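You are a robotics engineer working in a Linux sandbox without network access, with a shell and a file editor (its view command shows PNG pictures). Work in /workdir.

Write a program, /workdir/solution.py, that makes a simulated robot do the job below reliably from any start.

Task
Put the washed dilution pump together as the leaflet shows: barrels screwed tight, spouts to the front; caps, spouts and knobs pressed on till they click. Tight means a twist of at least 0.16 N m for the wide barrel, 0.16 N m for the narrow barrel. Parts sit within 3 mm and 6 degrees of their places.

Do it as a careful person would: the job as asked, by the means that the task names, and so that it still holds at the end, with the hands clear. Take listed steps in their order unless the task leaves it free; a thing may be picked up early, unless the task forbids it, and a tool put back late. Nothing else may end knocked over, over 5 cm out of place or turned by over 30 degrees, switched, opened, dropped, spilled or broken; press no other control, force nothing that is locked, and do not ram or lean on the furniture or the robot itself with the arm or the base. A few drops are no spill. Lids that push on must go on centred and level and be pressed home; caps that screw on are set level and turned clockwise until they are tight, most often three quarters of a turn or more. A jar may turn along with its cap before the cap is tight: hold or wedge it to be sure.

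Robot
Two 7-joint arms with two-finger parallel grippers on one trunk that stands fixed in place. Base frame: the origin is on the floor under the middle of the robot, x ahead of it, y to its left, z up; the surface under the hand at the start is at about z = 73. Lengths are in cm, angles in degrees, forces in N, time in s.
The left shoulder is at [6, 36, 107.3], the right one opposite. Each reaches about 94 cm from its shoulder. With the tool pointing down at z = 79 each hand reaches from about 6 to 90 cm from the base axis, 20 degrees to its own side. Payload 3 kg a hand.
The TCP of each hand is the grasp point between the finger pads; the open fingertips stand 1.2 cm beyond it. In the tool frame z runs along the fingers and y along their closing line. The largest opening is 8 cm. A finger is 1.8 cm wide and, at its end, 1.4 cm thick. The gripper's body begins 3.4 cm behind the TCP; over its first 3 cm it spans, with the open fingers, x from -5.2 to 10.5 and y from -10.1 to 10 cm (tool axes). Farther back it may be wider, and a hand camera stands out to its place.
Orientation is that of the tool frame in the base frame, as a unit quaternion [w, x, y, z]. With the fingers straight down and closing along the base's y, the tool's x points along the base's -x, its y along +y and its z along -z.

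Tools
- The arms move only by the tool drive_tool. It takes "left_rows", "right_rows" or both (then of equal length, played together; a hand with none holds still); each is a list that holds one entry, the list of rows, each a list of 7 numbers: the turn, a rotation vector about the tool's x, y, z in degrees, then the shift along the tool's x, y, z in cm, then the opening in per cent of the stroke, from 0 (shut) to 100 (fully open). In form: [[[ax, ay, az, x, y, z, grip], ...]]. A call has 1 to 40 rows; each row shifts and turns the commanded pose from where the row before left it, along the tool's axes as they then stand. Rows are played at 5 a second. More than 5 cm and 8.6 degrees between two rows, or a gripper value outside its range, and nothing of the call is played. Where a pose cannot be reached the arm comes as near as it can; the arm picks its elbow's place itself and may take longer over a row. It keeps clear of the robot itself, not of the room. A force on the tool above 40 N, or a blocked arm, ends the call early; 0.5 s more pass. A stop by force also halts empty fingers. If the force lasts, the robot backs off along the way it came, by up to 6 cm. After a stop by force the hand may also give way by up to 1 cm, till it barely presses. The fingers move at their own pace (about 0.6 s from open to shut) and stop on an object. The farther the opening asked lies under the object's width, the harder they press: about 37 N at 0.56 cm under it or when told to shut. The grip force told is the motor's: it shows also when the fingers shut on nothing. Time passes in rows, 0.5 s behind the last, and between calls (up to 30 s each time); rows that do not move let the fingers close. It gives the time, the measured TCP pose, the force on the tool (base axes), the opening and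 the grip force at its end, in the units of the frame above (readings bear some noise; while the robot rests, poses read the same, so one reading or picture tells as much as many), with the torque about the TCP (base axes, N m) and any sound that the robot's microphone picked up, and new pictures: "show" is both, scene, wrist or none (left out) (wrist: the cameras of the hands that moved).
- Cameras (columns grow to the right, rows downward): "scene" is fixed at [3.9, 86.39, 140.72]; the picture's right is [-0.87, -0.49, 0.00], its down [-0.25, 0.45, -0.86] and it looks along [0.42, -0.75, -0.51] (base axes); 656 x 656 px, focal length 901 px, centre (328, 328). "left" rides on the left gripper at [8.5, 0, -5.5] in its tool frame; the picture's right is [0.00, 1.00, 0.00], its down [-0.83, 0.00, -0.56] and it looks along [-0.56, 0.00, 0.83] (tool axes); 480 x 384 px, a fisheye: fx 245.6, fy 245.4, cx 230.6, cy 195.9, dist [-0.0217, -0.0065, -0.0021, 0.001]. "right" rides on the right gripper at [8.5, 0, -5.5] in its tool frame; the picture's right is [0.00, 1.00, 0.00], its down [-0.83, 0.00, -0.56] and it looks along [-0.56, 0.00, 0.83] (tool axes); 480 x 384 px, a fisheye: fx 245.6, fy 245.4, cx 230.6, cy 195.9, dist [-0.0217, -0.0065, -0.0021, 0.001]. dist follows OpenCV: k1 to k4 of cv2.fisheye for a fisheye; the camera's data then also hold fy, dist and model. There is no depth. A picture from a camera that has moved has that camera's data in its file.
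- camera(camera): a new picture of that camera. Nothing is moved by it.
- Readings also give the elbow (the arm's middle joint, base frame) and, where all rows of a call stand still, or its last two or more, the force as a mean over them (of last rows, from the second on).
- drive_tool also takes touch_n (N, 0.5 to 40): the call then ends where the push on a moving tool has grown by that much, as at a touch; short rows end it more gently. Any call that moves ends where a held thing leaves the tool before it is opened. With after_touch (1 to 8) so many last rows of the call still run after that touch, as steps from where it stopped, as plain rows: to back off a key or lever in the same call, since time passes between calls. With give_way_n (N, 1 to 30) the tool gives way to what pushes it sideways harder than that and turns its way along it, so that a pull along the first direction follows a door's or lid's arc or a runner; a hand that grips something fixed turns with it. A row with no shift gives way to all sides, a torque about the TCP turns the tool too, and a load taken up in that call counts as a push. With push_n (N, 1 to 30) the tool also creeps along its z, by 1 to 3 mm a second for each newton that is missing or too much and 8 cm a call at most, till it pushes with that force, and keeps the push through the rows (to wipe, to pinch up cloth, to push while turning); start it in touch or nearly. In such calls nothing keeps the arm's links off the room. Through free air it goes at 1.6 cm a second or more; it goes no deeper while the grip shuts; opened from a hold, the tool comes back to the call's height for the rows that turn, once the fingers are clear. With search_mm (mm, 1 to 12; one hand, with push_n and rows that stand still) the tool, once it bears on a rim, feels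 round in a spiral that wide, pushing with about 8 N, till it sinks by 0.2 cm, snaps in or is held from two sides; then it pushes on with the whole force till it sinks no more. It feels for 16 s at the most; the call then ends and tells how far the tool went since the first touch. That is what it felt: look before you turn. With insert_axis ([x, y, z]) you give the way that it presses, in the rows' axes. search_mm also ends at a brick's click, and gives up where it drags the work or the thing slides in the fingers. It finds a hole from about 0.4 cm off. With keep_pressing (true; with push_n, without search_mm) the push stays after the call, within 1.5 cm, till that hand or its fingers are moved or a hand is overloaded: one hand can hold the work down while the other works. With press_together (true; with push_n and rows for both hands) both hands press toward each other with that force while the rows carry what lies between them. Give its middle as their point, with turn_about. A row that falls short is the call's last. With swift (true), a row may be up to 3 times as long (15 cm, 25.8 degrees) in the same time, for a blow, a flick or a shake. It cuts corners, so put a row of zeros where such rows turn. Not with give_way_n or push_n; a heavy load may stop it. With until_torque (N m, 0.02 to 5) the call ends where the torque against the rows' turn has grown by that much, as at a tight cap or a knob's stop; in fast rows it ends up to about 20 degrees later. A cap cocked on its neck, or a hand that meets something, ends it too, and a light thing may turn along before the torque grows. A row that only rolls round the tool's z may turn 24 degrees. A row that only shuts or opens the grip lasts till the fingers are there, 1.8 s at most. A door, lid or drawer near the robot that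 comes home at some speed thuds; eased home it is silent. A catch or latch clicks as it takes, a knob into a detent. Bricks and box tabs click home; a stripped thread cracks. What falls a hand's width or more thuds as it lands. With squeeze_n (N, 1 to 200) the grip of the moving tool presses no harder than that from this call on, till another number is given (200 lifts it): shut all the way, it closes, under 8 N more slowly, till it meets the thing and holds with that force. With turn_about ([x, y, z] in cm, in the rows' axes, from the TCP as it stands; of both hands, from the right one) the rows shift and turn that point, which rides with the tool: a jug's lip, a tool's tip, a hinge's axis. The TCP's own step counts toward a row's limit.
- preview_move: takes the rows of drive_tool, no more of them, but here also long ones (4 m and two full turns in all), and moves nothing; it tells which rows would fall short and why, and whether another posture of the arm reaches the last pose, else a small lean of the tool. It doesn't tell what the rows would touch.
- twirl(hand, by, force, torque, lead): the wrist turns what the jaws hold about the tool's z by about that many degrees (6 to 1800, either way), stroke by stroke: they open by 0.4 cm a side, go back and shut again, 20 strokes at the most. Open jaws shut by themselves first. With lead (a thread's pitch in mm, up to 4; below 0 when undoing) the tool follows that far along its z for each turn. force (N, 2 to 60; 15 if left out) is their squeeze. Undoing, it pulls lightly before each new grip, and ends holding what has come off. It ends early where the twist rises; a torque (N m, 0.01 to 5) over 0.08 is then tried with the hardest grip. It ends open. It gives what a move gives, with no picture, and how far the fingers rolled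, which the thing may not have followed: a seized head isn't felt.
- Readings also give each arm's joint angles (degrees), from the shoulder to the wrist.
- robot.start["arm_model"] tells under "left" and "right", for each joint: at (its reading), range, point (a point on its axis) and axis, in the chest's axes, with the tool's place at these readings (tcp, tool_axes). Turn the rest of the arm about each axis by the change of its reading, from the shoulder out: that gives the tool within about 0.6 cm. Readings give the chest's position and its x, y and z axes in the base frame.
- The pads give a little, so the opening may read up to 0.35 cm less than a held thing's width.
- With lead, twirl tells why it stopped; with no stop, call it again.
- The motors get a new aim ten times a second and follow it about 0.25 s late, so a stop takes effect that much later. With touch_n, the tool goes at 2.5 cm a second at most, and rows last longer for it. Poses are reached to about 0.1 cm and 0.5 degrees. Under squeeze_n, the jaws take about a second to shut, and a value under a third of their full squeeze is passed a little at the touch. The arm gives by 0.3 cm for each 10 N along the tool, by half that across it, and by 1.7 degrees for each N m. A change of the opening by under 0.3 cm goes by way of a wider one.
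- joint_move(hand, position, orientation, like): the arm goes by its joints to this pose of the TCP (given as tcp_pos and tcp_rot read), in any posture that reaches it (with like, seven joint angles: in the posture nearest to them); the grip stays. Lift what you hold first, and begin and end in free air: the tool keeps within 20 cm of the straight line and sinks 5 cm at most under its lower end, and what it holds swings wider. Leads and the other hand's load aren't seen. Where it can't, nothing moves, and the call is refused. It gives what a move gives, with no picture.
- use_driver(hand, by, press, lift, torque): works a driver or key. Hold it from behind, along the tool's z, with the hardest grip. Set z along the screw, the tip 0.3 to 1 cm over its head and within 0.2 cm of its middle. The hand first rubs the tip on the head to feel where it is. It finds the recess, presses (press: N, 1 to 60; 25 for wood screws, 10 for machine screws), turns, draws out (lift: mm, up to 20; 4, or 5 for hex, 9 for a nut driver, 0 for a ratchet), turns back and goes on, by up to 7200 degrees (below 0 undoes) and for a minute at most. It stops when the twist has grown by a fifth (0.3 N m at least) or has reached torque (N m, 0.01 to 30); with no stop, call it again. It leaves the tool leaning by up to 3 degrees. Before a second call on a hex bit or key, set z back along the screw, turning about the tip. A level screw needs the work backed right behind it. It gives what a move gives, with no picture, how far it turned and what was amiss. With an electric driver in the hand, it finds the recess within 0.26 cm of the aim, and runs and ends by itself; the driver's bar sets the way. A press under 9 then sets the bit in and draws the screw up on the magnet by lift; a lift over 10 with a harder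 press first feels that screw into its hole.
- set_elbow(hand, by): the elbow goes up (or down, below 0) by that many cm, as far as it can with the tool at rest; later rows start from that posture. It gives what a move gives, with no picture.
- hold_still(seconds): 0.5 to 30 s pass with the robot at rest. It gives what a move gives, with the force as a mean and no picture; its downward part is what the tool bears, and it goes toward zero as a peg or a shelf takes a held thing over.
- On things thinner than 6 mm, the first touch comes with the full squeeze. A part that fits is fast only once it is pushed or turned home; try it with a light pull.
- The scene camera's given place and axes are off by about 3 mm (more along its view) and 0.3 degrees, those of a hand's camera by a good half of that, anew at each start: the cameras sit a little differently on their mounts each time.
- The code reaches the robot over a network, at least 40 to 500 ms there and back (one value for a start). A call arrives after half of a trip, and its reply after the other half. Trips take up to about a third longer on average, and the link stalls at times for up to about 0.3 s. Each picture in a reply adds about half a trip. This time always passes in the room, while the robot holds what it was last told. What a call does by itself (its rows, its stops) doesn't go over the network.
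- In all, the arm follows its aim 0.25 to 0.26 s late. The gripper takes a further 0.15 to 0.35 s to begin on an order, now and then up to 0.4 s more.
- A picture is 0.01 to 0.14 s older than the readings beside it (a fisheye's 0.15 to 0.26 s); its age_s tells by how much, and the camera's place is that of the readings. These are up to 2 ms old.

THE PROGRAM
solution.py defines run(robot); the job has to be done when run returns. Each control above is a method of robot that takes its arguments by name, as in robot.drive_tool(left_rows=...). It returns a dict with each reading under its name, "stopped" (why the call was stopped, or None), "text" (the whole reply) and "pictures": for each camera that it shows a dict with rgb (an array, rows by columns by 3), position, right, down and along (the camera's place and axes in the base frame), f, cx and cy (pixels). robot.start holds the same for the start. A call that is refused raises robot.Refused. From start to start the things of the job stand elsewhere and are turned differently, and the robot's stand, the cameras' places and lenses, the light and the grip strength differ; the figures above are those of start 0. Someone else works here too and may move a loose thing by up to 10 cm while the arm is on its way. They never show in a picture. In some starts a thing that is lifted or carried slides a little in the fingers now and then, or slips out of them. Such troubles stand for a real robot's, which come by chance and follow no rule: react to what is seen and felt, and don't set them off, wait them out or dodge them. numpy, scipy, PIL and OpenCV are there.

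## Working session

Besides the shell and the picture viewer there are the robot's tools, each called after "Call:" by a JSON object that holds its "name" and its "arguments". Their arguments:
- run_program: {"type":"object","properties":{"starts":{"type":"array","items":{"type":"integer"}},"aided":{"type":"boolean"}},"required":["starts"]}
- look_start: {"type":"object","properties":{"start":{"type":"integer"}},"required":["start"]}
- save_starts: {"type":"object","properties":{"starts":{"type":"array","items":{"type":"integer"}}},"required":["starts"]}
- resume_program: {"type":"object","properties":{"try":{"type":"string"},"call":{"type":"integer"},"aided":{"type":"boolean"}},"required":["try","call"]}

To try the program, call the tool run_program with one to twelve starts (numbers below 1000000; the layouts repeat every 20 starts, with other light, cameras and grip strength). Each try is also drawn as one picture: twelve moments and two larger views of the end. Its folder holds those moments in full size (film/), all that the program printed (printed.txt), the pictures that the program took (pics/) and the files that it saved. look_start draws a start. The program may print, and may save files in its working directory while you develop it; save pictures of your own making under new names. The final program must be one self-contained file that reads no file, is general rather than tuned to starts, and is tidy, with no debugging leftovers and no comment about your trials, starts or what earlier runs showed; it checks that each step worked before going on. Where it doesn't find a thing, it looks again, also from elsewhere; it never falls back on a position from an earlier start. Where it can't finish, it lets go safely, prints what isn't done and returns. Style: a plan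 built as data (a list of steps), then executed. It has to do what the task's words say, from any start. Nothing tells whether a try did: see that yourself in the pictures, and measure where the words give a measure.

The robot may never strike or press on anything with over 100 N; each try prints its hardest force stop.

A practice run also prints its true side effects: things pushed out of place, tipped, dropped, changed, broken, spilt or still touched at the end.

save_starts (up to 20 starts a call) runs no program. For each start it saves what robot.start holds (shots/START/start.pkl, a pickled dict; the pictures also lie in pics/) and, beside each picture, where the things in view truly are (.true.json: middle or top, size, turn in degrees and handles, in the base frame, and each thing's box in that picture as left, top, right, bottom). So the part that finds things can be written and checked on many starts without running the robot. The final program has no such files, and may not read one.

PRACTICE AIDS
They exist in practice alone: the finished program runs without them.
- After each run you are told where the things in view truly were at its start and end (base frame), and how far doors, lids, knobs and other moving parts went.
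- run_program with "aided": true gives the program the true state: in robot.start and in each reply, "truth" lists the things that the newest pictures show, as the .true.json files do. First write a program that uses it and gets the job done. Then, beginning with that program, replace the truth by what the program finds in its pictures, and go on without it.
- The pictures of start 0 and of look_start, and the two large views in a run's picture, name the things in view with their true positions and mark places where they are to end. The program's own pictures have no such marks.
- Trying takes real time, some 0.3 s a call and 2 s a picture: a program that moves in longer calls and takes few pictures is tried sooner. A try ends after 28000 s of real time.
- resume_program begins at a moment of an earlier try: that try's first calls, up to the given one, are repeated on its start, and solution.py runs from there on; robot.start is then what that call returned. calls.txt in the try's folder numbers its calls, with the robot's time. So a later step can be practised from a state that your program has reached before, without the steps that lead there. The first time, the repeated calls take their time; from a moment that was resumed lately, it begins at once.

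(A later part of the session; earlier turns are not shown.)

View /workdir/v/a.png

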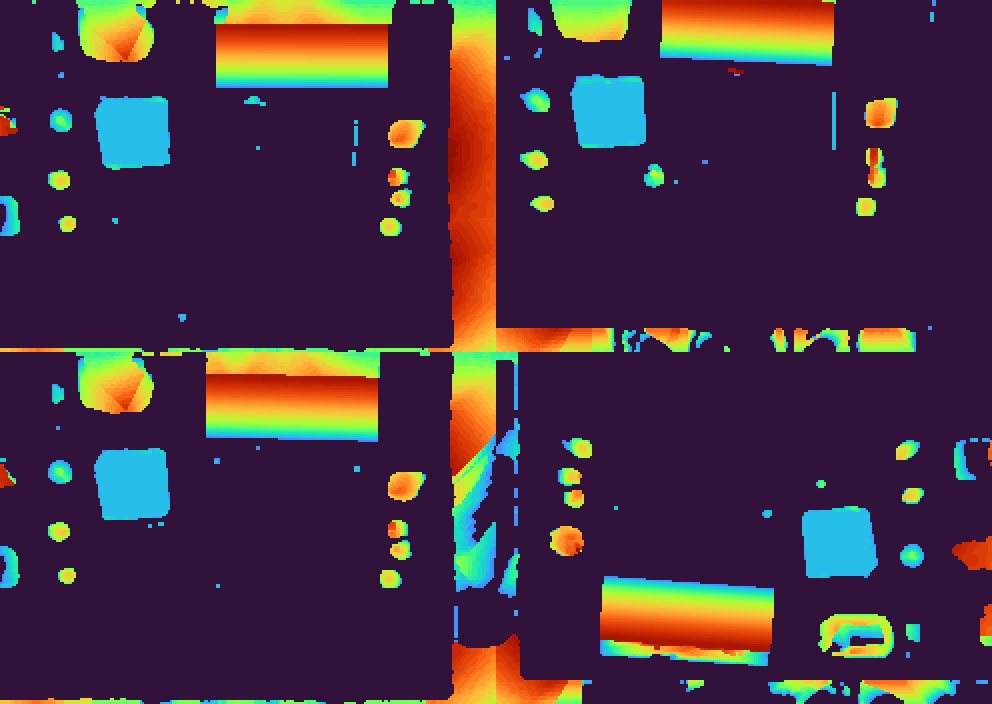

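```bash
cd /workdir; ls; ls src dev; wc -l src/*.py dev/*.py; cat src/a_geometry.py src/b_shapes.py
```

```text
__pycache__
dev
mont.py
mount0.pkl
o1.txt
o2.txt
pics
runs
shots
solution.py
src
start0
t.py
tr.py
v
dev:
__pycache__
cam.py
lab.py
lib.py
sv.py
tune.py

src:
a_geometry.py
b_shapes.py
c_vision.py
d_finding.py
e_parts.py
f_robot.py
g_world.py
   99 src/a_geometry.py
  229 src/b_shapes.py
  207 src/c_vision.py
  187 src/d_finding.py
  123 src/e_parts.py
  171 src/f_robot.py
  136 src/g_world.py
   25 dev/cam.py
   81 dev/lab.py
   56 dev/lib.py
   27 dev/sv.py
   34 dev/tune.py
 1375 total
import functools
import itertools
from dataclasses import dataclass, field

import cv2
import numpy as np
from scipy import ndimage
from scipy.spatial.transform import Rotation


# ----------------------------------------------------------------------------- poses (4 x 4, cm, degrees)

X, Y, Z = np.eye(3)


def length(v):
    return np.linalg.norm(v, axis=-1)


def unit(v):
    v = np.asarray(v, float)
    return v / (length(v)[..., None] + 1e-12)


def turn(axis, degrees=1.0):
    vector = np.asarray(axis, float) * np.asarray(degrees, float)[..., None]
    return Rotation.from_rotvec(vector.reshape(-1, 3), degrees=True).as_matrix().reshape(vector.shape + (3,))


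def turn_vector(rot):
    return Rotation.from_matrix(rot).as_rotvec(degrees=True)


def angle_between(a, b):
    return np.degrees(np.arccos(np.clip(np.sum(unit(a) * unit(b), -1), -1, 1)))


def swing(a, b):
    """The smallest rotation that takes direction a to direction b."""
    return turn(unit(np.cross(a, np.asarray(b) + (1e-7, 2e-7, 0))), angle_between(a, b))


def bearing(degrees):
    radians = np.radians(degrees)
    return np.stack([np.cos(radians), np.sin(radians), 0 * radians], -1)


def heading(v):
    return np.degrees(np.arctan2(v[..., 1], v[..., 0]))


def wrap(degrees):
    return (degrees + 180) % 360 - 180


def pose_of(position=(0, 0, 0), rot=np.eye(3)):
    position = np.asarray(position, float)
    pose = np.zeros(np.broadcast_shapes(position.shape[:-1], rot.shape[:-2]) + (4, 4))
    pose[..., :3, :3], pose[..., :3, 3], pose[..., 3, 3] = rot, position, 1
    return pose


def inverse(pose):
    back = np.swapaxes(pose[..., :3, :3], -1, -2)
    return pose_of(-(back @ pose[..., :3, 3:])[..., 0], back)


def carry(pose, points):
    """Points moved by a pose, or by each of several poses."""
    points = np.asarray(points, float)
    origin = pose[..., :3, 3]
    return points @ np.swapaxes(pose[..., :3, :3], -1, -2) + (origin[..., None, :] if points.ndim > 1 else origin)


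def shifted(pose, by):
    return pose_of(pose[..., :3, 3] + by, pose[..., :3, :3])


def turned(pose, rot, about):
    return pose_of(about + rot @ (pose[:3, 3] - about), rot @ pose[:3, :3])


def tilt_of(pose):
    return angle_between(pose[..., :3, 2], Z)


def steps_between(a, b, pitch):
    """Middles of equal steps of about this pitch from a to b."""
    count = max(1, round(abs(b - a) / pitch))
    return a + (np.arange(count) + 0.5) / count * (b - a)


def grid(*axes):
    return np.stack(np.meshgrid(*axes, indexing="ij"), -1).reshape(-1, len(axes))


def ramp(value, low, high):
    return np.clip((value - low) / (high - low), 0, 1)


# ----------------------------------------------------------------------------- shapes

def slab(start, step, low, high):
    """Where the lines start + t * step enter and leave low..high."""
    step = np.where(np.abs(step) < 1e-9, 1e-9, step)
    a, b = (low - start) / step, (high - start) / step
    return np.minimum(a, b), np.maximum(a, b)


def circle(radius, z, pitch):
    angle = steps_between(0, 2 * np.pi, min(pitch / radius, 0.5))
    c, s = np.cos(angle), np.sin(angle)
    return np.stack([radius * c, radius * s, z + 0 * c], 1), np.stack([-s, c, 0 * c], 1)


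class Piece:
    """A simple body. It gives its edges as seen from an eye, where rays meet it, and its distance."""
    inset = 0.02

    def __init__(self, paint=None, at=None):
        self.paint = paint
        self.at = np.eye(4) if at is None else at
        self.back = inverse(self.at)


class Round(Piece):
    """A turned body about z with a profile of (radius, z) corners."""

    def __init__(self, profile, paint=None, at=None, rims=True):
        super().__init__(paint, at)
        self.profile, self.rims = profile, rims
        self.bands = [(a, b) for a, b in zip(profile, profile[1:]) if b[1] > a[1]]
        self.radii, self.lows, self.highs = np.array(
            [(min(a[0], b[0]), a[1], b[1]) for a, b in self.bands]).T[:, :, None]

    def edges(self, eye, pitch):
        found = [circle(r, z, pitch) for r, z in self.profile] if self.rims else []
        for (r0, z0), (r1, z1) in self.bands:
            slope = (r1 - r0) / (z1 - z0)
            cosine = (r0 + slope * (eye[2] - z0)) / (np.hypot(*eye[:2]) + 1e-9)
            if abs(cosine) < 1:
                z = steps_between(z0, z1, pitch)[:, None]
                for side in (1, -1):
                    out = bearing(np.degrees(np.arctan2(eye[1], eye[0]) + side * np.arccos(cosine)))
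                    found.append((out * (r0 + slope * (z - z0)) + z * Z, unit(out * slope + Z) + 0 * z))
        return found

    def meet(self, eye, rays):
        a = rays[:, 0] ** 2 + rays[:, 1] ** 2 + 1e-12
        b = rays[:, :2] @ eye[:2]
        square = b * b - a * (eye[:2] @ eye[:2] - (self.radii - self.inset) ** 2)
        root = np.sqrt(np.maximum(square, 0))
        enter, leave = slab(eye[2], rays[:, 2], self.lows, self.highs)
        enter, leave = np.maximum(enter, (-b - root) / a), np.minimum(leave, (root - b) / a)
        return np.where((square > 0) & (enter < leave) & (leave > 0), enter, np.inf).min(0)

    def distance(self, points):
        radii = np.array([[max(a[0], b[0])] for a, b in self.bands])
        out = np.hypot(points[:, 0], points[:, 1]) - radii
        over = np.maximum(self.lows - points[:, 2], points[:, 2] - self.highs)
        return (np.hypot(np.maximum(out, 0), np.maximum(over, 0)) + np.minimum(np.maximum(out, over), 0)).min(0)

    def skin(self, pitch):
        levels = list(self.profile) + [(a[0], z) for a, b in self.bands for z in steps_between(a[1], b[1], pitch)]
        return np.concatenate([circle(r, z, pitch)[0] for r, z in levels])


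class Box(Piece):
    def __init__(self, low, high, paint=None, at=None):
        super().__init__(paint, at)
        self.low, self.high = np.minimum(low, high), np.maximum(low, high)

    def edges(self, eye, pitch):
        found = []
        for k in range(3):
            spans = list(zip(self.low, self.high))
            spans[k] = steps_between(*spans[k], pitch)
            points = grid(*spans)
            found.append((points, np.eye(3)[k] + 0 * points))
        return found

    def meet(self, eye, rays):
        enter, leave = slab(eye, rays, self.low + self.inset, self.high - self.inset)
        enter, leave = enter.max(1), leave.min(1)
        return np.where((enter < leave) & (leave > 0), enter, np.inf)

    def distance(self, points):
        out = np.maximum(self.low - points, points - self.high)
        return np.linalg.norm(np.maximum(out, 0), axis=1) + np.minimum(out.max(1), 0)

    def skin(self, pitch):
        points = grid(*[np.linspace(a, b, 2 + int((b - a) / pitch)) for a, b in zip(self.low, self.high)])
        return points[self.distance(points) > -1e-6]


class Ball(Piece):
    def __init__(self, radius):
        super().__init__(None, pose_of(radius * Z))
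        self.radius = radius

    def edges(self, eye, pitch):
        near = self.radius ** 2 / np.linalg.norm(eye)
        points, tangents = circle(np.sqrt(self.radius ** 2 - near ** 2), near, pitch)
        facing = swing(Z, unit(eye))
        return [(points @ facing.T, tangents @ facing.T)]

    def meet(self, eye, rays):
        b = rays @ eye
        square = b * b - eye @ eye + (self.radius - self.inset) ** 2
        return np.where(square > 0, -b - np.sqrt(np.abs(square)), np.inf)

    def distance(self, points):
        return np.linalg.norm(points, axis=1) - self.radius

    def skin(self, pitch):
        directions = grid(*[(-1, 0, 1)] * 3)
        return self.radius * unit(directions[directions.any(1)])


class Shape:
    """A rigid thing: solid pieces, and dark round holes (x, y, z, radius, facing)."""

    def __init__(self, pieces, holes=(), pitch=0.2):
        self.pieces, self.holes, self.pitch = list(pieces), holes, pitch
        self.skin = np.concatenate([carry(p.at, p.skin(0.7)) for p in self.pieces])
        self.middle = (self.skin.min(0) + self.skin.max(0)) / 2
        self.reach = np.linalg.norm(self.skin - self.middle, axis=1).max()
        self.height = self.skin[:, 2].max()

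    def meet(self, eye, rays):
        return np.min([p.meet(carry(p.back, eye), rays @ p.at[:3, :3]) for p in self.pieces], 0)

    def distance(self, points):
        return np.min([p.distance(carry(p.back, points)) for p in self.pieces], 0)

    def outline(self, eye, coarse=1.0):
        """Visible edge points, the direction across each edge, and the paint that lies in that direction."""
        pitch = self.pitch * coarse
        found = [(carry(p.at, points), tangents @ p.at[:3, :3].T, [p.paint or ""] * len(points))
                 for p in self.pieces for points, tangents in p.edges(carry(p.back, eye), pitch)]
        points, tangents, paints = (np.concatenate(column) for column in zip(*found))
        paints = paints.astype("U6")
        across = unit(np.cross(tangents, points - eye))
        aside = 0.006 * np.linalg.norm(eye - points, axis=1, keepdims=True) * across
        ahead, behind = (np.isfinite(self.meet(eye, unit(points + s * aside - eye))) for s in (1, -1))
        across[behind & ~ahead] *= -1
        paints[ahead == behind] = ""
        for x, y, z, radius, facing in self.holes:
            if (eye[2] - z) * facing > 0.15 * np.linalg.norm(eye - (x, y, z)):
                rim, along = circle(radius, z, min(pitch / 2, radius / 3))
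                inward = unit(np.cross(along, rim + (x, y, 0) - eye))
                inward *= -np.sign(np.sum(inward[:, :2] * rim[:, :2], 1))[:, None]
                points, across = np.vstack([points, rim + (x, y, 0)]), np.vstack([across, inward])
                paints = np.append(paints, ["dark"] * len(rim))
        seen = self.meet(eye, unit(points - eye)) > np.linalg.norm(points - eye, axis=1) - 0.04
        return points[seen], across[seen], paints[seen]


def rod(radius, low, high, paint=None, at=None, rims=True):
    return Round([(radius, low), (radius, high)], paint, at, rims)


def tube(radius, a, b):
    a, b = np.array(a, float), np.array(b, float)
    return rod(radius, 0, np.linalg.norm(b - a), at=pose_of(a, swing(Z, unit(b - a))), rims=False)


def finger_pieces(opening, inset=0.0):
    pieces = []
    for side in (1, -1):
        face = side * opening / 2
        pieces.append(Box((-0.9, face + side * inset, -0.75), (0.9, face + side * 1.5, 1.15)))
        pieces.append(Box((-1.05, face + side * max(0.3, 5 * inset), -2.0), (1.05, face + side * 2.2, -0.6)))
        pieces.append(Box((-1.1, face + side * max(0.3, 5 * inset), -4.0), (1.1, face + side * 2.75, -2.0)))
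    return pieces


@functools.lru_cache(maxsize=None)
def gripper_shape(opening):
    """What the hand hides from its own camera, in the tool frame."""
    return Shape([Box((-2.1, -10.2, -10.0), (2.1, 10.2, -3.3))] + finger_pieces(opening, 0.2))


@functools.lru_cache(maxsize=None)
def fingers_shape(opening):
    return Shape(finger_pieces(opening))


HAND = Shape([Box((-2.1, -10.2, -11), (2.1, 10.2, -3.4)), Box((-5.2, -1.8, -9), (3.1, 1.8, -4.5)),
              Box((6.4, -2, -9), (11, 2, -3.8)), Box((2, -0.6, -10.5), (8, 0.6, -5.5)),
              Box((-3, 0, -15.5), (3, 9, -11)), rod(4.6, -22, -9)])


def cage_shape(skirt, flange, paint):
    profile = [(skirt - 0.12, 0), (skirt, 0.15), (skirt, 1.2), (flange, 1.2), (flange, 1.5), (0.6, 1.5), (0.6, 2.7)]
    return Shape([Round(profile, paint)], holes=[(0, 0, 2.7, 0.3, 1)], pitch=0.15)


def cap_shape(radius, paint):
    return Shape([rod(radius, 0, 1.3, paint)], holes=[(0, 0, 1.3, 0.5, 1)], pitch=radius / 10)


def barrel_shape(collar, radius, paint):
    return Shape([rod(collar, 0, 1.7, paint), rod(radius, 1.7, 8.5)], pitch=collar / 10)


def plunger_shape(radius):
    return Shape([rod(radius, 0, 0.9, rims=False), rod(radius, 0.9, 1.5, "white"),
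                  Round([(0.45, 1.5), (0.45, 7.5), (0.29, 7.5), (0.29, 9.35)])], pitch=0.25)


def spout_shape():
    bends = [(0, 0, 3.0), (0, 0, 5.3), (0.3, 0, 6.0), (1, 0, 6.3), (3.25, 0, 6.3), (3.95, 0, 6.0), (4.25, 0, 5.3), (4.25, 0, 4.1)]
    return Shape([Round([(0.37, 0), (0.37, 1.15), (0.73, 1.15), (0.73, 3.0)], "dark")]
                 + [tube(0.25, a, b) for a, b in zip(bends, bends[1:])])


KNOB = Shape([Round([(0.75, 0), (0.75, 0.6), (1.05, 1.0), (1.05, 1.7), (0.85, 1.9)], "red")],
             holes=[(0, 0, 0, 0.32, -1)], pitch=0.15)
SPOUT = spout_shape()
BAR = Shape([Box((-7.5, -1.2, 0), (7.5, 1.2, 0.8))], holes=[(x, 0, 0.8, 0.38, 1) for x in (-4.5, 4.5)], pitch=0.4)
LEAFLET = Shape([Box((0, -21, 0), (0.2, 21, 29.7), "white", pose_of(0.5 * Z, turn(Y, 30)))], pitch=1.0)
MAT = Shape([Box((-9, -15, 0), (9, 15, 0.8), "white")], pitch=0.8)
BASE = Shape([Box((-6.5, -10.9, 0), (6.5, 10.9, 1.4)), Box((-5.1, -8.5, 1.4), (5.1, 8.5, 5), "white"),
              rod(2.2, 5, 6.2, at=pose_of((1.7, 4.5, 0))), rod(1.3, 5, 6.2, at=pose_of((1.7, -4.5, 0)))],
             holes=[(1.7, 4.5, 6.2, 0.96, 1), (1.7, -4.5, 6.2, 0.66, 1), (-3.7, 4.5, 5, 0.45, 1), (-3.7, -4.5, 5, 0.45, 1)],
             pitch=0.4)
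```

```bash
cd /workdir; cat src/c_vision.py src/d_finding.py
```

```text
# ----------------------------------------------------------------------------- pictures

class Camera:
    """A hand camera's fisheye lens, and the correction of its mount that calibration finds."""

    def __init__(self, picture):
        self.focal = np.array([picture["f"], picture["fy"]], float)
        self.centre = np.array([picture["cx"], picture["cy"]], float)
        self.dist = picture["dist"]
        self.size = np.array(picture["rgb"].shape[1::-1])
        self.mount, self.correction = np.zeros(6), np.eye(4)

    def correct(self, mount):
        self.mount, self.correction = np.array(mount), pose_of(mount[:3], turn(mount[3:]))

    def bend(self, angle):
        k, square = self.dist, angle * angle
        return angle * (1 + square * (k[0] + square * (k[1] + square * (k[2] + square * k[3]))))

    def project(self, local):
        radius = np.hypot(local[..., 0], local[..., 1]) + 1e-9
        scale = self.bend(np.arctan2(radius, local[..., 2])) / radius
        return local[..., :2] * scale[..., None] * self.focal + self.centre

    def unproject(self, pixels):
        flat = (pixels - self.centre) / self.focal
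        angles = np.linspace(0, 1.5, 300)
        angle = np.interp(np.linalg.norm(flat, axis=-1), self.bend(angles), angles)[..., None]
        return np.concatenate([unit(flat) * np.sin(angle), np.cos(angle)], -1)


def sample(image, pixels):
    """Values of an image at pixel positions; nothing outside it."""
    flat = np.asarray(pixels, np.float32).reshape(-1, 2)
    padded = np.zeros((-(-max(len(flat), 1) // 1000) * 1000, 2), np.float32)
    padded[:len(flat)] = flat
    values = cv2.remap(image, padded.reshape(-1, 1000, 2), None, cv2.INTER_LINEAR)
    return values.reshape(len(padded), -1)[:len(flat)].reshape(pixels.shape[:-1] + image.shape[2:])


def blur(image, sigma):
    return cv2.GaussianBlur(image, (0, 0), sigma)


def gradients(image):
    return cv2.Scharr(image, -1, 1, 0) / 32, cv2.Scharr(image, -1, 0, 1) / 32


class View:
    """One picture, with the maps that are drawn from it."""
    LENS_ANGLE = 1.02

    def __init__(self, camera, picture, tool, opening):
        self.camera, self.tool, self.opening = camera, tool, opening
        self.pixels = np.asarray(picture["rgb"], np.uint8)
        axes = np.array([picture["right"], picture["down"], picture["along"]], float).T
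        self.told = pose_of(picture["position"], Rotation.from_matrix(axes).as_matrix())

    @property
    def pose(self):
        return self.told @ self.camera.correction

    @property
    def eye(self):
        return self.pose[:3, 3]

    def project(self, points):
        pose = self.pose
        return self.camera.project((points - pose[:3, 3]) @ pose[:3, :3])

    @property
    @functools.lru_cache(maxsize=14)
    def rgb(self):
        return blur(self.pixels.astype(np.float32), 0.6)

    def depth(self):
        """How far each square of four pixels sees before the robot's own hand is in the way."""
        width, height = self.camera.size
        local = self.camera.unproject(grid(np.arange(0.5, height, 2), np.arange(0.5, width, 2))[:, ::-1])
        to_tool = inverse(self.tool) @ self.pose
        far = gripper_shape(round(self.opening, 1)).meet(to_tool[:3, 3], local @ to_tool[:3, :3].T)
        far = np.where(local[:, 2] > np.cos(self.LENS_ANGLE), np.minimum(far, 1e3), 0).astype(np.float32)
        return ndimage.minimum_filter(far.reshape(-1, (width + 1) // 2), 3, mode="constant")

    def sees(self, points, pixels=None):
        pixels = self.project(points) if pixels is None else pixels
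        column, row = np.moveaxis(np.clip(np.rint(pixels), 0, self.camera.size - 1).astype(int) // 2, -1, 0)
        return length(points - self.eye) < self.depth[row, column]

    def paint(self, name):
        """How strongly each pixel shows this paint."""
        r, g, b = np.moveaxis(self.rgb, -1, 0)
        total = r + g + b + 20
        if name == "blue":
            return ramp((b - r) / total, 0.0, 0.2)
        if name == "orange":
            return ramp((r - b) / total, 0.14, 0.34) * ramp((g - b) / total, 0.04, 0.11)
        if name == "red":
            return ramp((r - g) / total, 0.1, 0.3) * ramp((g - b) / total, 0.15, 0.08)
        return np.log(total) * (1.0 if name == "white" else -1.0)

    @functools.lru_cache(maxsize=14)
    def edges(self):
        """Doubled-angle direction and strength, from 0 to 1, of the edge at each pixel."""
        gx, gy = np.array(gradients(self.rgb)) / (blur(self.rgb.mean(2), 2) + 15)[..., None]
        xx, yy, xy = (gx * gx).mean(2), (gy * gy).mean(2), (gx * gy).mean(2)
        return np.dstack([xx - yy, 2 * xy, xx + yy]) / (xx + yy + 0.035 ** 2)[..., None]

    @functools.lru_cache(maxsize=40)
    def edge_field(self, name, sigma):
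        """Edge directions: signed ones up a paint's slope or, with no paint, doubled angles of any edge."""
        if not name:
            return blur(self.edges()[..., :2], sigma)
        gx, gy = gradients(blur(self.paint(name), 1.0))
        return blur(np.dstack([gx, gy]) * (self.edges()[..., 2] / np.sqrt(gx * gx + gy * gy + 0.025 ** 2))[..., None], sigma)

    def trace(self, shape, pose, coarse=1.0):
        """The shape's outline in this picture: points, pixels, unit normals, pixels per cm across, paints."""
        points, across, paints = shape.outline(carry(inverse(pose), self.eye), coarse)
        points, across = carry(pose, points), across @ pose[:3, :3].T
        along = unit(np.cross(points - self.eye, across))
        pixels, beside, ahead = self.project(np.stack([points, points + 0.01 * across, points + 0.01 * along]))
        normals = unit(ahead - pixels)[:, ::-1] * (1, -1)
        scale = np.sum((beside - pixels) * normals, 1) / 0.01
        return points, pixels, normals * np.sign(scale)[:, None], across * np.abs(scale)[:, None], paints

    def agreement(self, pixels, normals, paints, sigma):
        """For each outline pixel, from -1 to 1: is there such an edge in the picture?"""
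        result = np.zeros(pixels.shape[:-1], np.float32)
        for name in set(paints):
            mine = paints == name
            nx, ny = normals[mine].T
            wanted = (nx, ny) if name else (nx * nx - ny * ny, 2 * nx * ny)
            found = sample(self.edge_field(name, sigma), pixels[..., mine, :])
            result[..., mine] = found[..., 0] * wanted[0] + found[..., 1] * wanted[1]
        return result

    def nearest_edges(self, pixels, normals, paints, window):
        """Offset along each normal to the best edge within about the window, and that edge's weight."""
        offsets = np.arange(-np.ceil(window) - 2, np.ceil(window) + 2.1, 0.5)
        line = pixels[:, None] + normals[:, None] * offsets[:, None]
        colour = sample(self.rgb, line)
        level = colour.mean((1, 2))[:, None] + 30
        strength = np.linalg.norm(np.gradient(colour, axis=1), axis=2) * 2 / level
        for name in set(paints) - {""}:
            mine = paints == name
            slope = np.gradient(sample(self.paint(name), line[mine]), axis=1) * 2
            strength[mine] *= ramp(ndimage.maximum_filter1d(slope, 3, axis=1), 0.0, 0.08)
        left, middle, right = strength[:, :-2], strength[:, 1:-1], strength[:, 2:]
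        liking = np.sqrt(middle) * np.exp(-0.5 * (offsets[1:-1] / window) ** 2)
        best = np.where((middle >= left) & (middle > right), liking, 0).argmax(1)
        left, middle, right = (a[np.arange(len(best)), best] for a in (left, middle, right))
        fine = np.clip(0.5 * (right - left) / np.maximum(2 * middle - left - right, 1e-6), -0.5, 0.5)
        return offsets[1:-1][best] + 0.5 * fine, middle ** 2 / (middle ** 2 + 0.08 ** 2)


# ----------------------------------------------------------------------------- fitting shapes to pictures

FREE = (2.0, 2.0, 2.0, 20.0, 20.0, 20.0)
LEVEL = (2.0, 2.0, 2.0, 0.01, 0.01, 20.0)
MOUNT_DOUBT = np.array([0.17, 0.17, 0.17, 0.17, 0.17, 0.17])


def fit(shape, pose, views, doubt=FREE, axes=np.eye(3), windows=(5, 4, 3, 2, 1.5, 1.5), calibrate=False):
    """Moves a pose onto the pictures' edges. doubt: its spread in cm and degrees along and about the axes."""
    cameras = list({id(v.camera): v.camera for v in views}.values()) if calibrate else []
    stiffness = 1 / np.concatenate([doubt] + [MOUNT_DOUBT] * len(cameras)) ** 2
    moved = np.concatenate([np.zeros(6)] + [c.mount for c in cameras])
    for window in windows:
        middle = carry(pose, shape.middle)
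        normal, pull = np.diag(stiffness), -stiffness * moved
        for view in views:
            traced = view.trace(shape, pose)
            points, pixels, normals, slope, paints = (a[view.sees(traced[0], traced[1])] for a in traced)
            if len(points) < 5:
                continue
            offset, weight = view.nearest_edges(pixels, normals, paints, window)
            weight *= 0.5 / (1 + (offset / (0.45 * window)) ** 2) ** 2
            rows = np.zeros((len(points), len(moved)))
            rows[:, :6] = np.hstack([slope @ axes, np.radians(np.cross(points - middle, slope) @ axes)])
            if calibrate:
                k, own = 6 + 6 * cameras.index(view.camera), view.pose[:3, :3]
                rows[:, k:k + 6] = -np.hstack([slope @ own, np.radians(np.cross(points - view.eye, slope) @ own)])
            normal, pull = normal + rows.T @ (rows * weight[:, None]), pull + rows.T @ (weight * offset)
        step = np.linalg.solve(normal, pull)
        moved += step
        pose = shifted(turned(pose, turn(axes @ step[3:6], 1), middle), axes @ step[:3])
        for k, camera in enumerate(cameras):
            camera.correct(moved[6 + 6 * k:12 + 6 * k])
    return pose


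def match(shape, pose, views):
    """How well the pictures bear a pose out: near 0 for nothing, 0.5 and more for a clear thing."""
    total = count = 0.0
    for view in views:
        points, pixels, normals, _, paints = view.trace(shape, pose)
        seen = view.sees(points, pixels)
        if seen.any():
            weight = np.where(paints[seen] == "", 0.6, 1.0) / len(points)
            total += view.agreement(pixels[seen], normals[seen], paints[seen], 0.7) @ weight
            count += weight.sum()
    return total / max(count, 0.3)


# ----------------------------------------------------------------------------- finding things

class Sheet:
    """A level raster over part of the table, onto which pictures are laid as if seen from above."""

    def __init__(self, low, high, pitch=0.25):
        self.low, self.pitch = np.asarray(low, float)[:2], pitch
        self.cells = np.ceil(np.asarray(high, float)[:2] - self.low).astype(int)

    def place(self, index):
        return self.low + (np.asarray(index) + 0.5) * self.pitch

    @property
    def places(self):
        return self.place(grid(*[np.arange(round(n / self.pitch)) for n in self.cells]))

    def lay(self, view, image, z, slant=1.7):
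        """The image as it falls on the level z, and how much each cell of it is worth."""
        points = grid(*[a + 0.5 + np.arange(n) for a, n in zip(self.low, self.cells)], [z])
        pixels = view.project(points)
        worth = view.sees(points, pixels) * ramp(length(points - view.eye) / (view.eye[2] - z), slant, 1.2)
        fine = [cv2.resize(a.reshape(*self.cells, -1).astype(np.float32), None, fx=1 / self.pitch, fy=1 / self.pitch)
                for a in (pixels, worth)]
        return cv2.remap(image, fine[0], None, cv2.INTER_LINEAR, borderMode=cv2.BORDER_REPLICATE), fine[1]

    def blend(self, views, image_of, z, response=lambda laid: laid):
        total, weight = 0.0, 0.0
        for view in views:
            laid, worth = self.lay(view, image_of(view), z)
            total, weight = total + response(laid) * worth, weight + worth
        return total, weight

    def peaks(self, score, apart, count):
        size = 2 * round(apart / self.pitch) + 1
        index = np.argwhere((score == cv2.dilate(score, np.ones((size, size), np.uint8))) & (score > 0))
        index = index[np.argsort(-score[tuple(index.T)])[:count]]
        return [(float(score[tuple(i)]), self.place(i)) for i in index]

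    def rectangles(self, views, paint, size, z, count):
        """The likeliest poses of a rectangle of paint that lies on the level z."""
        total, weight = self.blend(views, lambda view: view.paint(paint), z, lambda laid: np.array(gradients(blur(laid, 1.3))))
        slope = total[::-1] / (weight + 0.3)
        slope /= np.sqrt(np.sum(slope ** 2, 0) + 0.03 ** 2)
        half = np.array([*size, 0]) / 2
        sides = [(side * half * out + t * along, -side * out) for out, along in ((X, Y), (Y, X)) for side in (1, -1)
                 for t in steps_between(-half @ along, half @ along, length(half) / 12)]
        pad = int(length(half) / self.pitch) + 2
        slope = np.pad(slope, ((0, 0), (pad, pad), (pad, pad)))
        found = []
        for angle in range(0, 180, 3):
            score = np.zeros(weight.shape, np.float32)
            for point, inward in np.array(sides) @ turn(Z, angle).T:
                i, j = pad + np.rint(point[:2] / self.pitch).astype(int)
                for part, window in zip(inward, slope[:, i:i + score.shape[0], j:j + score.shape[1]]):
                    cv2.scaleAdd(window, part, score, score)
            found += [(s / len(sides), pose_of((*at, z), turn(Z, angle))) for s, at in self.peaks(score, 5, count)]
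        return distinct(found, 5)[:count]

    def blobs(self, views, paint, radius, z, count):
        """The likeliest places of a round patch of paint, or of a glint, on the level z."""
        def patch(laid):
            sigma = radius / self.pitch
            return np.tanh(2.5 * (blur(laid, 0.55 * sigma) - blur(laid, 1.4 * sigma)))

        def glint(laid):
            soft = blur(laid, 1.0)
            xx, yy, xy = (cv2.Sobel(soft, -1, *order) / 4 for order in ((2, 0), (0, 2), (1, 1)))
            round_top = -(xx + yy) / 2 - np.hypot((xx - yy) / 2, xy)
            return cv2.dilate(np.tanh(25 * round_top.clip(0)), np.ones((3, 3), np.uint8))

        total, weight = self.blend(views, lambda view: view.paint("white" if paint == "glint" else paint), z,
                                   glint if paint == "glint" else patch)
        return self.peaks(blur(total / (weight + 0.7), 0.8), max(radius, 0.75), count)


def distinct(found, apart):
    """Scored poses, best first, without those that lie close to a better one."""
    kept = []
    for score, pose in sorted(found, key=lambda item: -item[0]):
        if all(length(pose[:3, 3] - other[:3, 3]) > apart for _, other in kept):
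            kept.append((score, pose))
    return kept


def best_views(views, point, count=5):
    return sorted((view for view in views if view.sees(point)), key=lambda view: length(view.eye - point))[:count]


def scan(shape, poses, shifts, views):
    """Slides each pose over the shifts and gives its best place, with how well the edges agree there."""
    found = []
    for pose in poses:
        middle, total, count = carry(pose, shape.middle), np.zeros(len(shifts)), 0.0
        for view in views:
            points, pixels, normals, slope, paints = view.trace(shape, pose, coarse=2.0)
            seen = view.sees(points, pixels)
            if seen.sum() > 4:
                offsets = (view.project(middle + shifts) - view.project(middle)).astype(np.float32)
                sigma = 1.0 if length(slope).mean() < 11 else 1.8
                weight = np.where(paints[seen] == "", 0.6, 1.0) / len(points)
                total += view.agreement(pixels[seen].astype(np.float32) + offsets[:, None], normals[seen], paints[seen], sigma) @ weight
                count += weight.sum()
        found.append((total.max() / max(count, 0.3), shifted(pose, shifts[total.argmax()])))
    return sorted(found, key=lambda item: -item[0])


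def shine(view, shape, pose):
    """From 0 to 1: does a ball there show a glint on a plain body?"""
    middle = carry(pose, shape.middle)
    disc = grid(*[np.linspace(-0.8, 0.8, 17)] * 2, [0])
    disc = disc[length(disc) < 0.81] @ swing(Z, unit(view.eye - middle)).T * shape.height / 2
    light = sample(view.paint("white"), view.project(middle + disc))
    return ramp(light.max() - np.percentile(light, 60), 0.1, 0.4)


def hunt(kind, sheet, views, floor, lies, allowed, clues=40, keep=6):
    """Scored poses of a kind of part that rests, in one of the given ways, on a floor within the sheet."""
    paint, radius, _ = kind.mark
    lifts = np.array([0, 0.4, 0.8, 1.3])
    across = np.linspace(-1, 1, 2 * int(4 * radius + 2) + 1) * (radius + 0.5)
    found = []
    for lie in lies:
        attitudes = kind.attitudes(lie)
        level = carry(kind.resting(attitudes[0], (floor + 0.4) * Z), kind.mark[2] * Z)[2]
        levels = (level, level + 1.4) if kind.shape is BAR else (level,)
        spots = [np.array([*place, z]) for z in levels for _, place in sheet.blobs(views, paint, radius, z, 150)]
        spots = [spot for spot in spots if allowed(spot)]
        if kind.shape is BAR:
            guesses = [[pose_of((a + b) / 2 - 1.2 * Z, turn(Z, heading(a - b)))] for a, b in itertools.combinations(spots, 2)
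                       if a[2] == b[2] and abs(length(a - b) - 9) < 0.5]
        else:
            guesses = [[kind.resting(rot, spot + (floor - level) * Z) for rot in attitudes]
                       for spot in spots[:max(4, clues // len(attitudes))]]
        for poses in guesses[:4 * clues]:
            near = best_views(views, carry(poses[0], kind.shape.middle), 4)
            found += scan(kind.shape, poses, grid(across, across, lifts), near)[:1]
    proven = []
    for _, pose in sorted(found, key=lambda item: -item[0])[:keep]:
        near = best_views(views, carry(pose, kind.shape.middle))
        if near:
            pose = fit(kind.shape, pose, near, (0.3, 0.3, 0.3, 5, 5, 10), windows=(3, 2, 1.5))
            proven.append((kind.proof(pose, near), pose))
    return sorted(proven, key=lambda item: -item[0])


def open_ground(view, mats):
    """The pixels that show plain stretches of table or mat, and those of blue cloth: nothing stands before them."""
    light = view.rgb.mean(2)
    beyond_hand = cv2.resize(view.depth, light.shape[::-1], interpolation=cv2.INTER_NEAREST) > 100
    detail = length(view.rgb - blur(view.rgb, 2.0)) / (blur(light, 3.0) + 15)
    labels, _ = ndimage.label(ndimage.binary_opening((blur(detail, 1.0) < 0.07) & beyond_hand, np.ones((3, 3))))
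    size, light_of, mat_of, blue_of = (np.bincount(labels.ravel(), image.ravel()) for image in (
        np.ones_like(light), light, silhouette(view, mats), view.paint("blue")))
    dark = light_of < 2.0 * np.percentile(light[beyond_hand], 15) * size
    cloth = blue_of > np.maximum(0.8 * size, 900)
    ground = (size > 250) & (dark | (mat_of > 0.9 * size)) & ~cloth
    return [ndimage.binary_dilation(which[labels] & (labels > 0), iterations=2) for which in (ground, cloth)]


def silhouette(view, solids):
    """The pixels that known things cover."""
    mask = np.zeros(view.pixels.shape[:2], np.uint8)
    for shape, pose in solids:
        for piece in shape.pieces:
            points = carry(pose @ piece.at, piece.skin(1.0))
            if view.sees(points).any():
                cv2.fillConvexPoly(mask, cv2.convexHull(np.rint(view.project(points)).astype(np.int32)), 1)
    return cv2.dilate(mask, np.ones((7, 7), np.uint8)).astype(np.float32)


def carve(sheet, views, solids, mats, table):
    """How high unknown things stand over each cell: up to there, the views find no open ground behind it."""
    votes = {}
    for view in views:
        known = silhouette(view, solids)
        ground, cloth = open_ground(view, mats)
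        votes[view] = [np.float32((1 - known) * (1 - 4 * free) - 0.3 * known) for free in (ground, ground | cloth)]
    heights = evidence = best = np.float32(0)
    for z in np.concatenate([np.arange(0.5, 6, 0.5), np.arange(6, 30)]):
        for view in views:
            laid, worth = sheet.lay(view, votes[view][int(z > 2)], table + z, slant=4)
            evidence = evidence + laid * worth
        evidence = evidence - 0.7
        heights, best = np.where(evidence > best, z, heights), np.maximum(evidence, best)
    return table + heights
```

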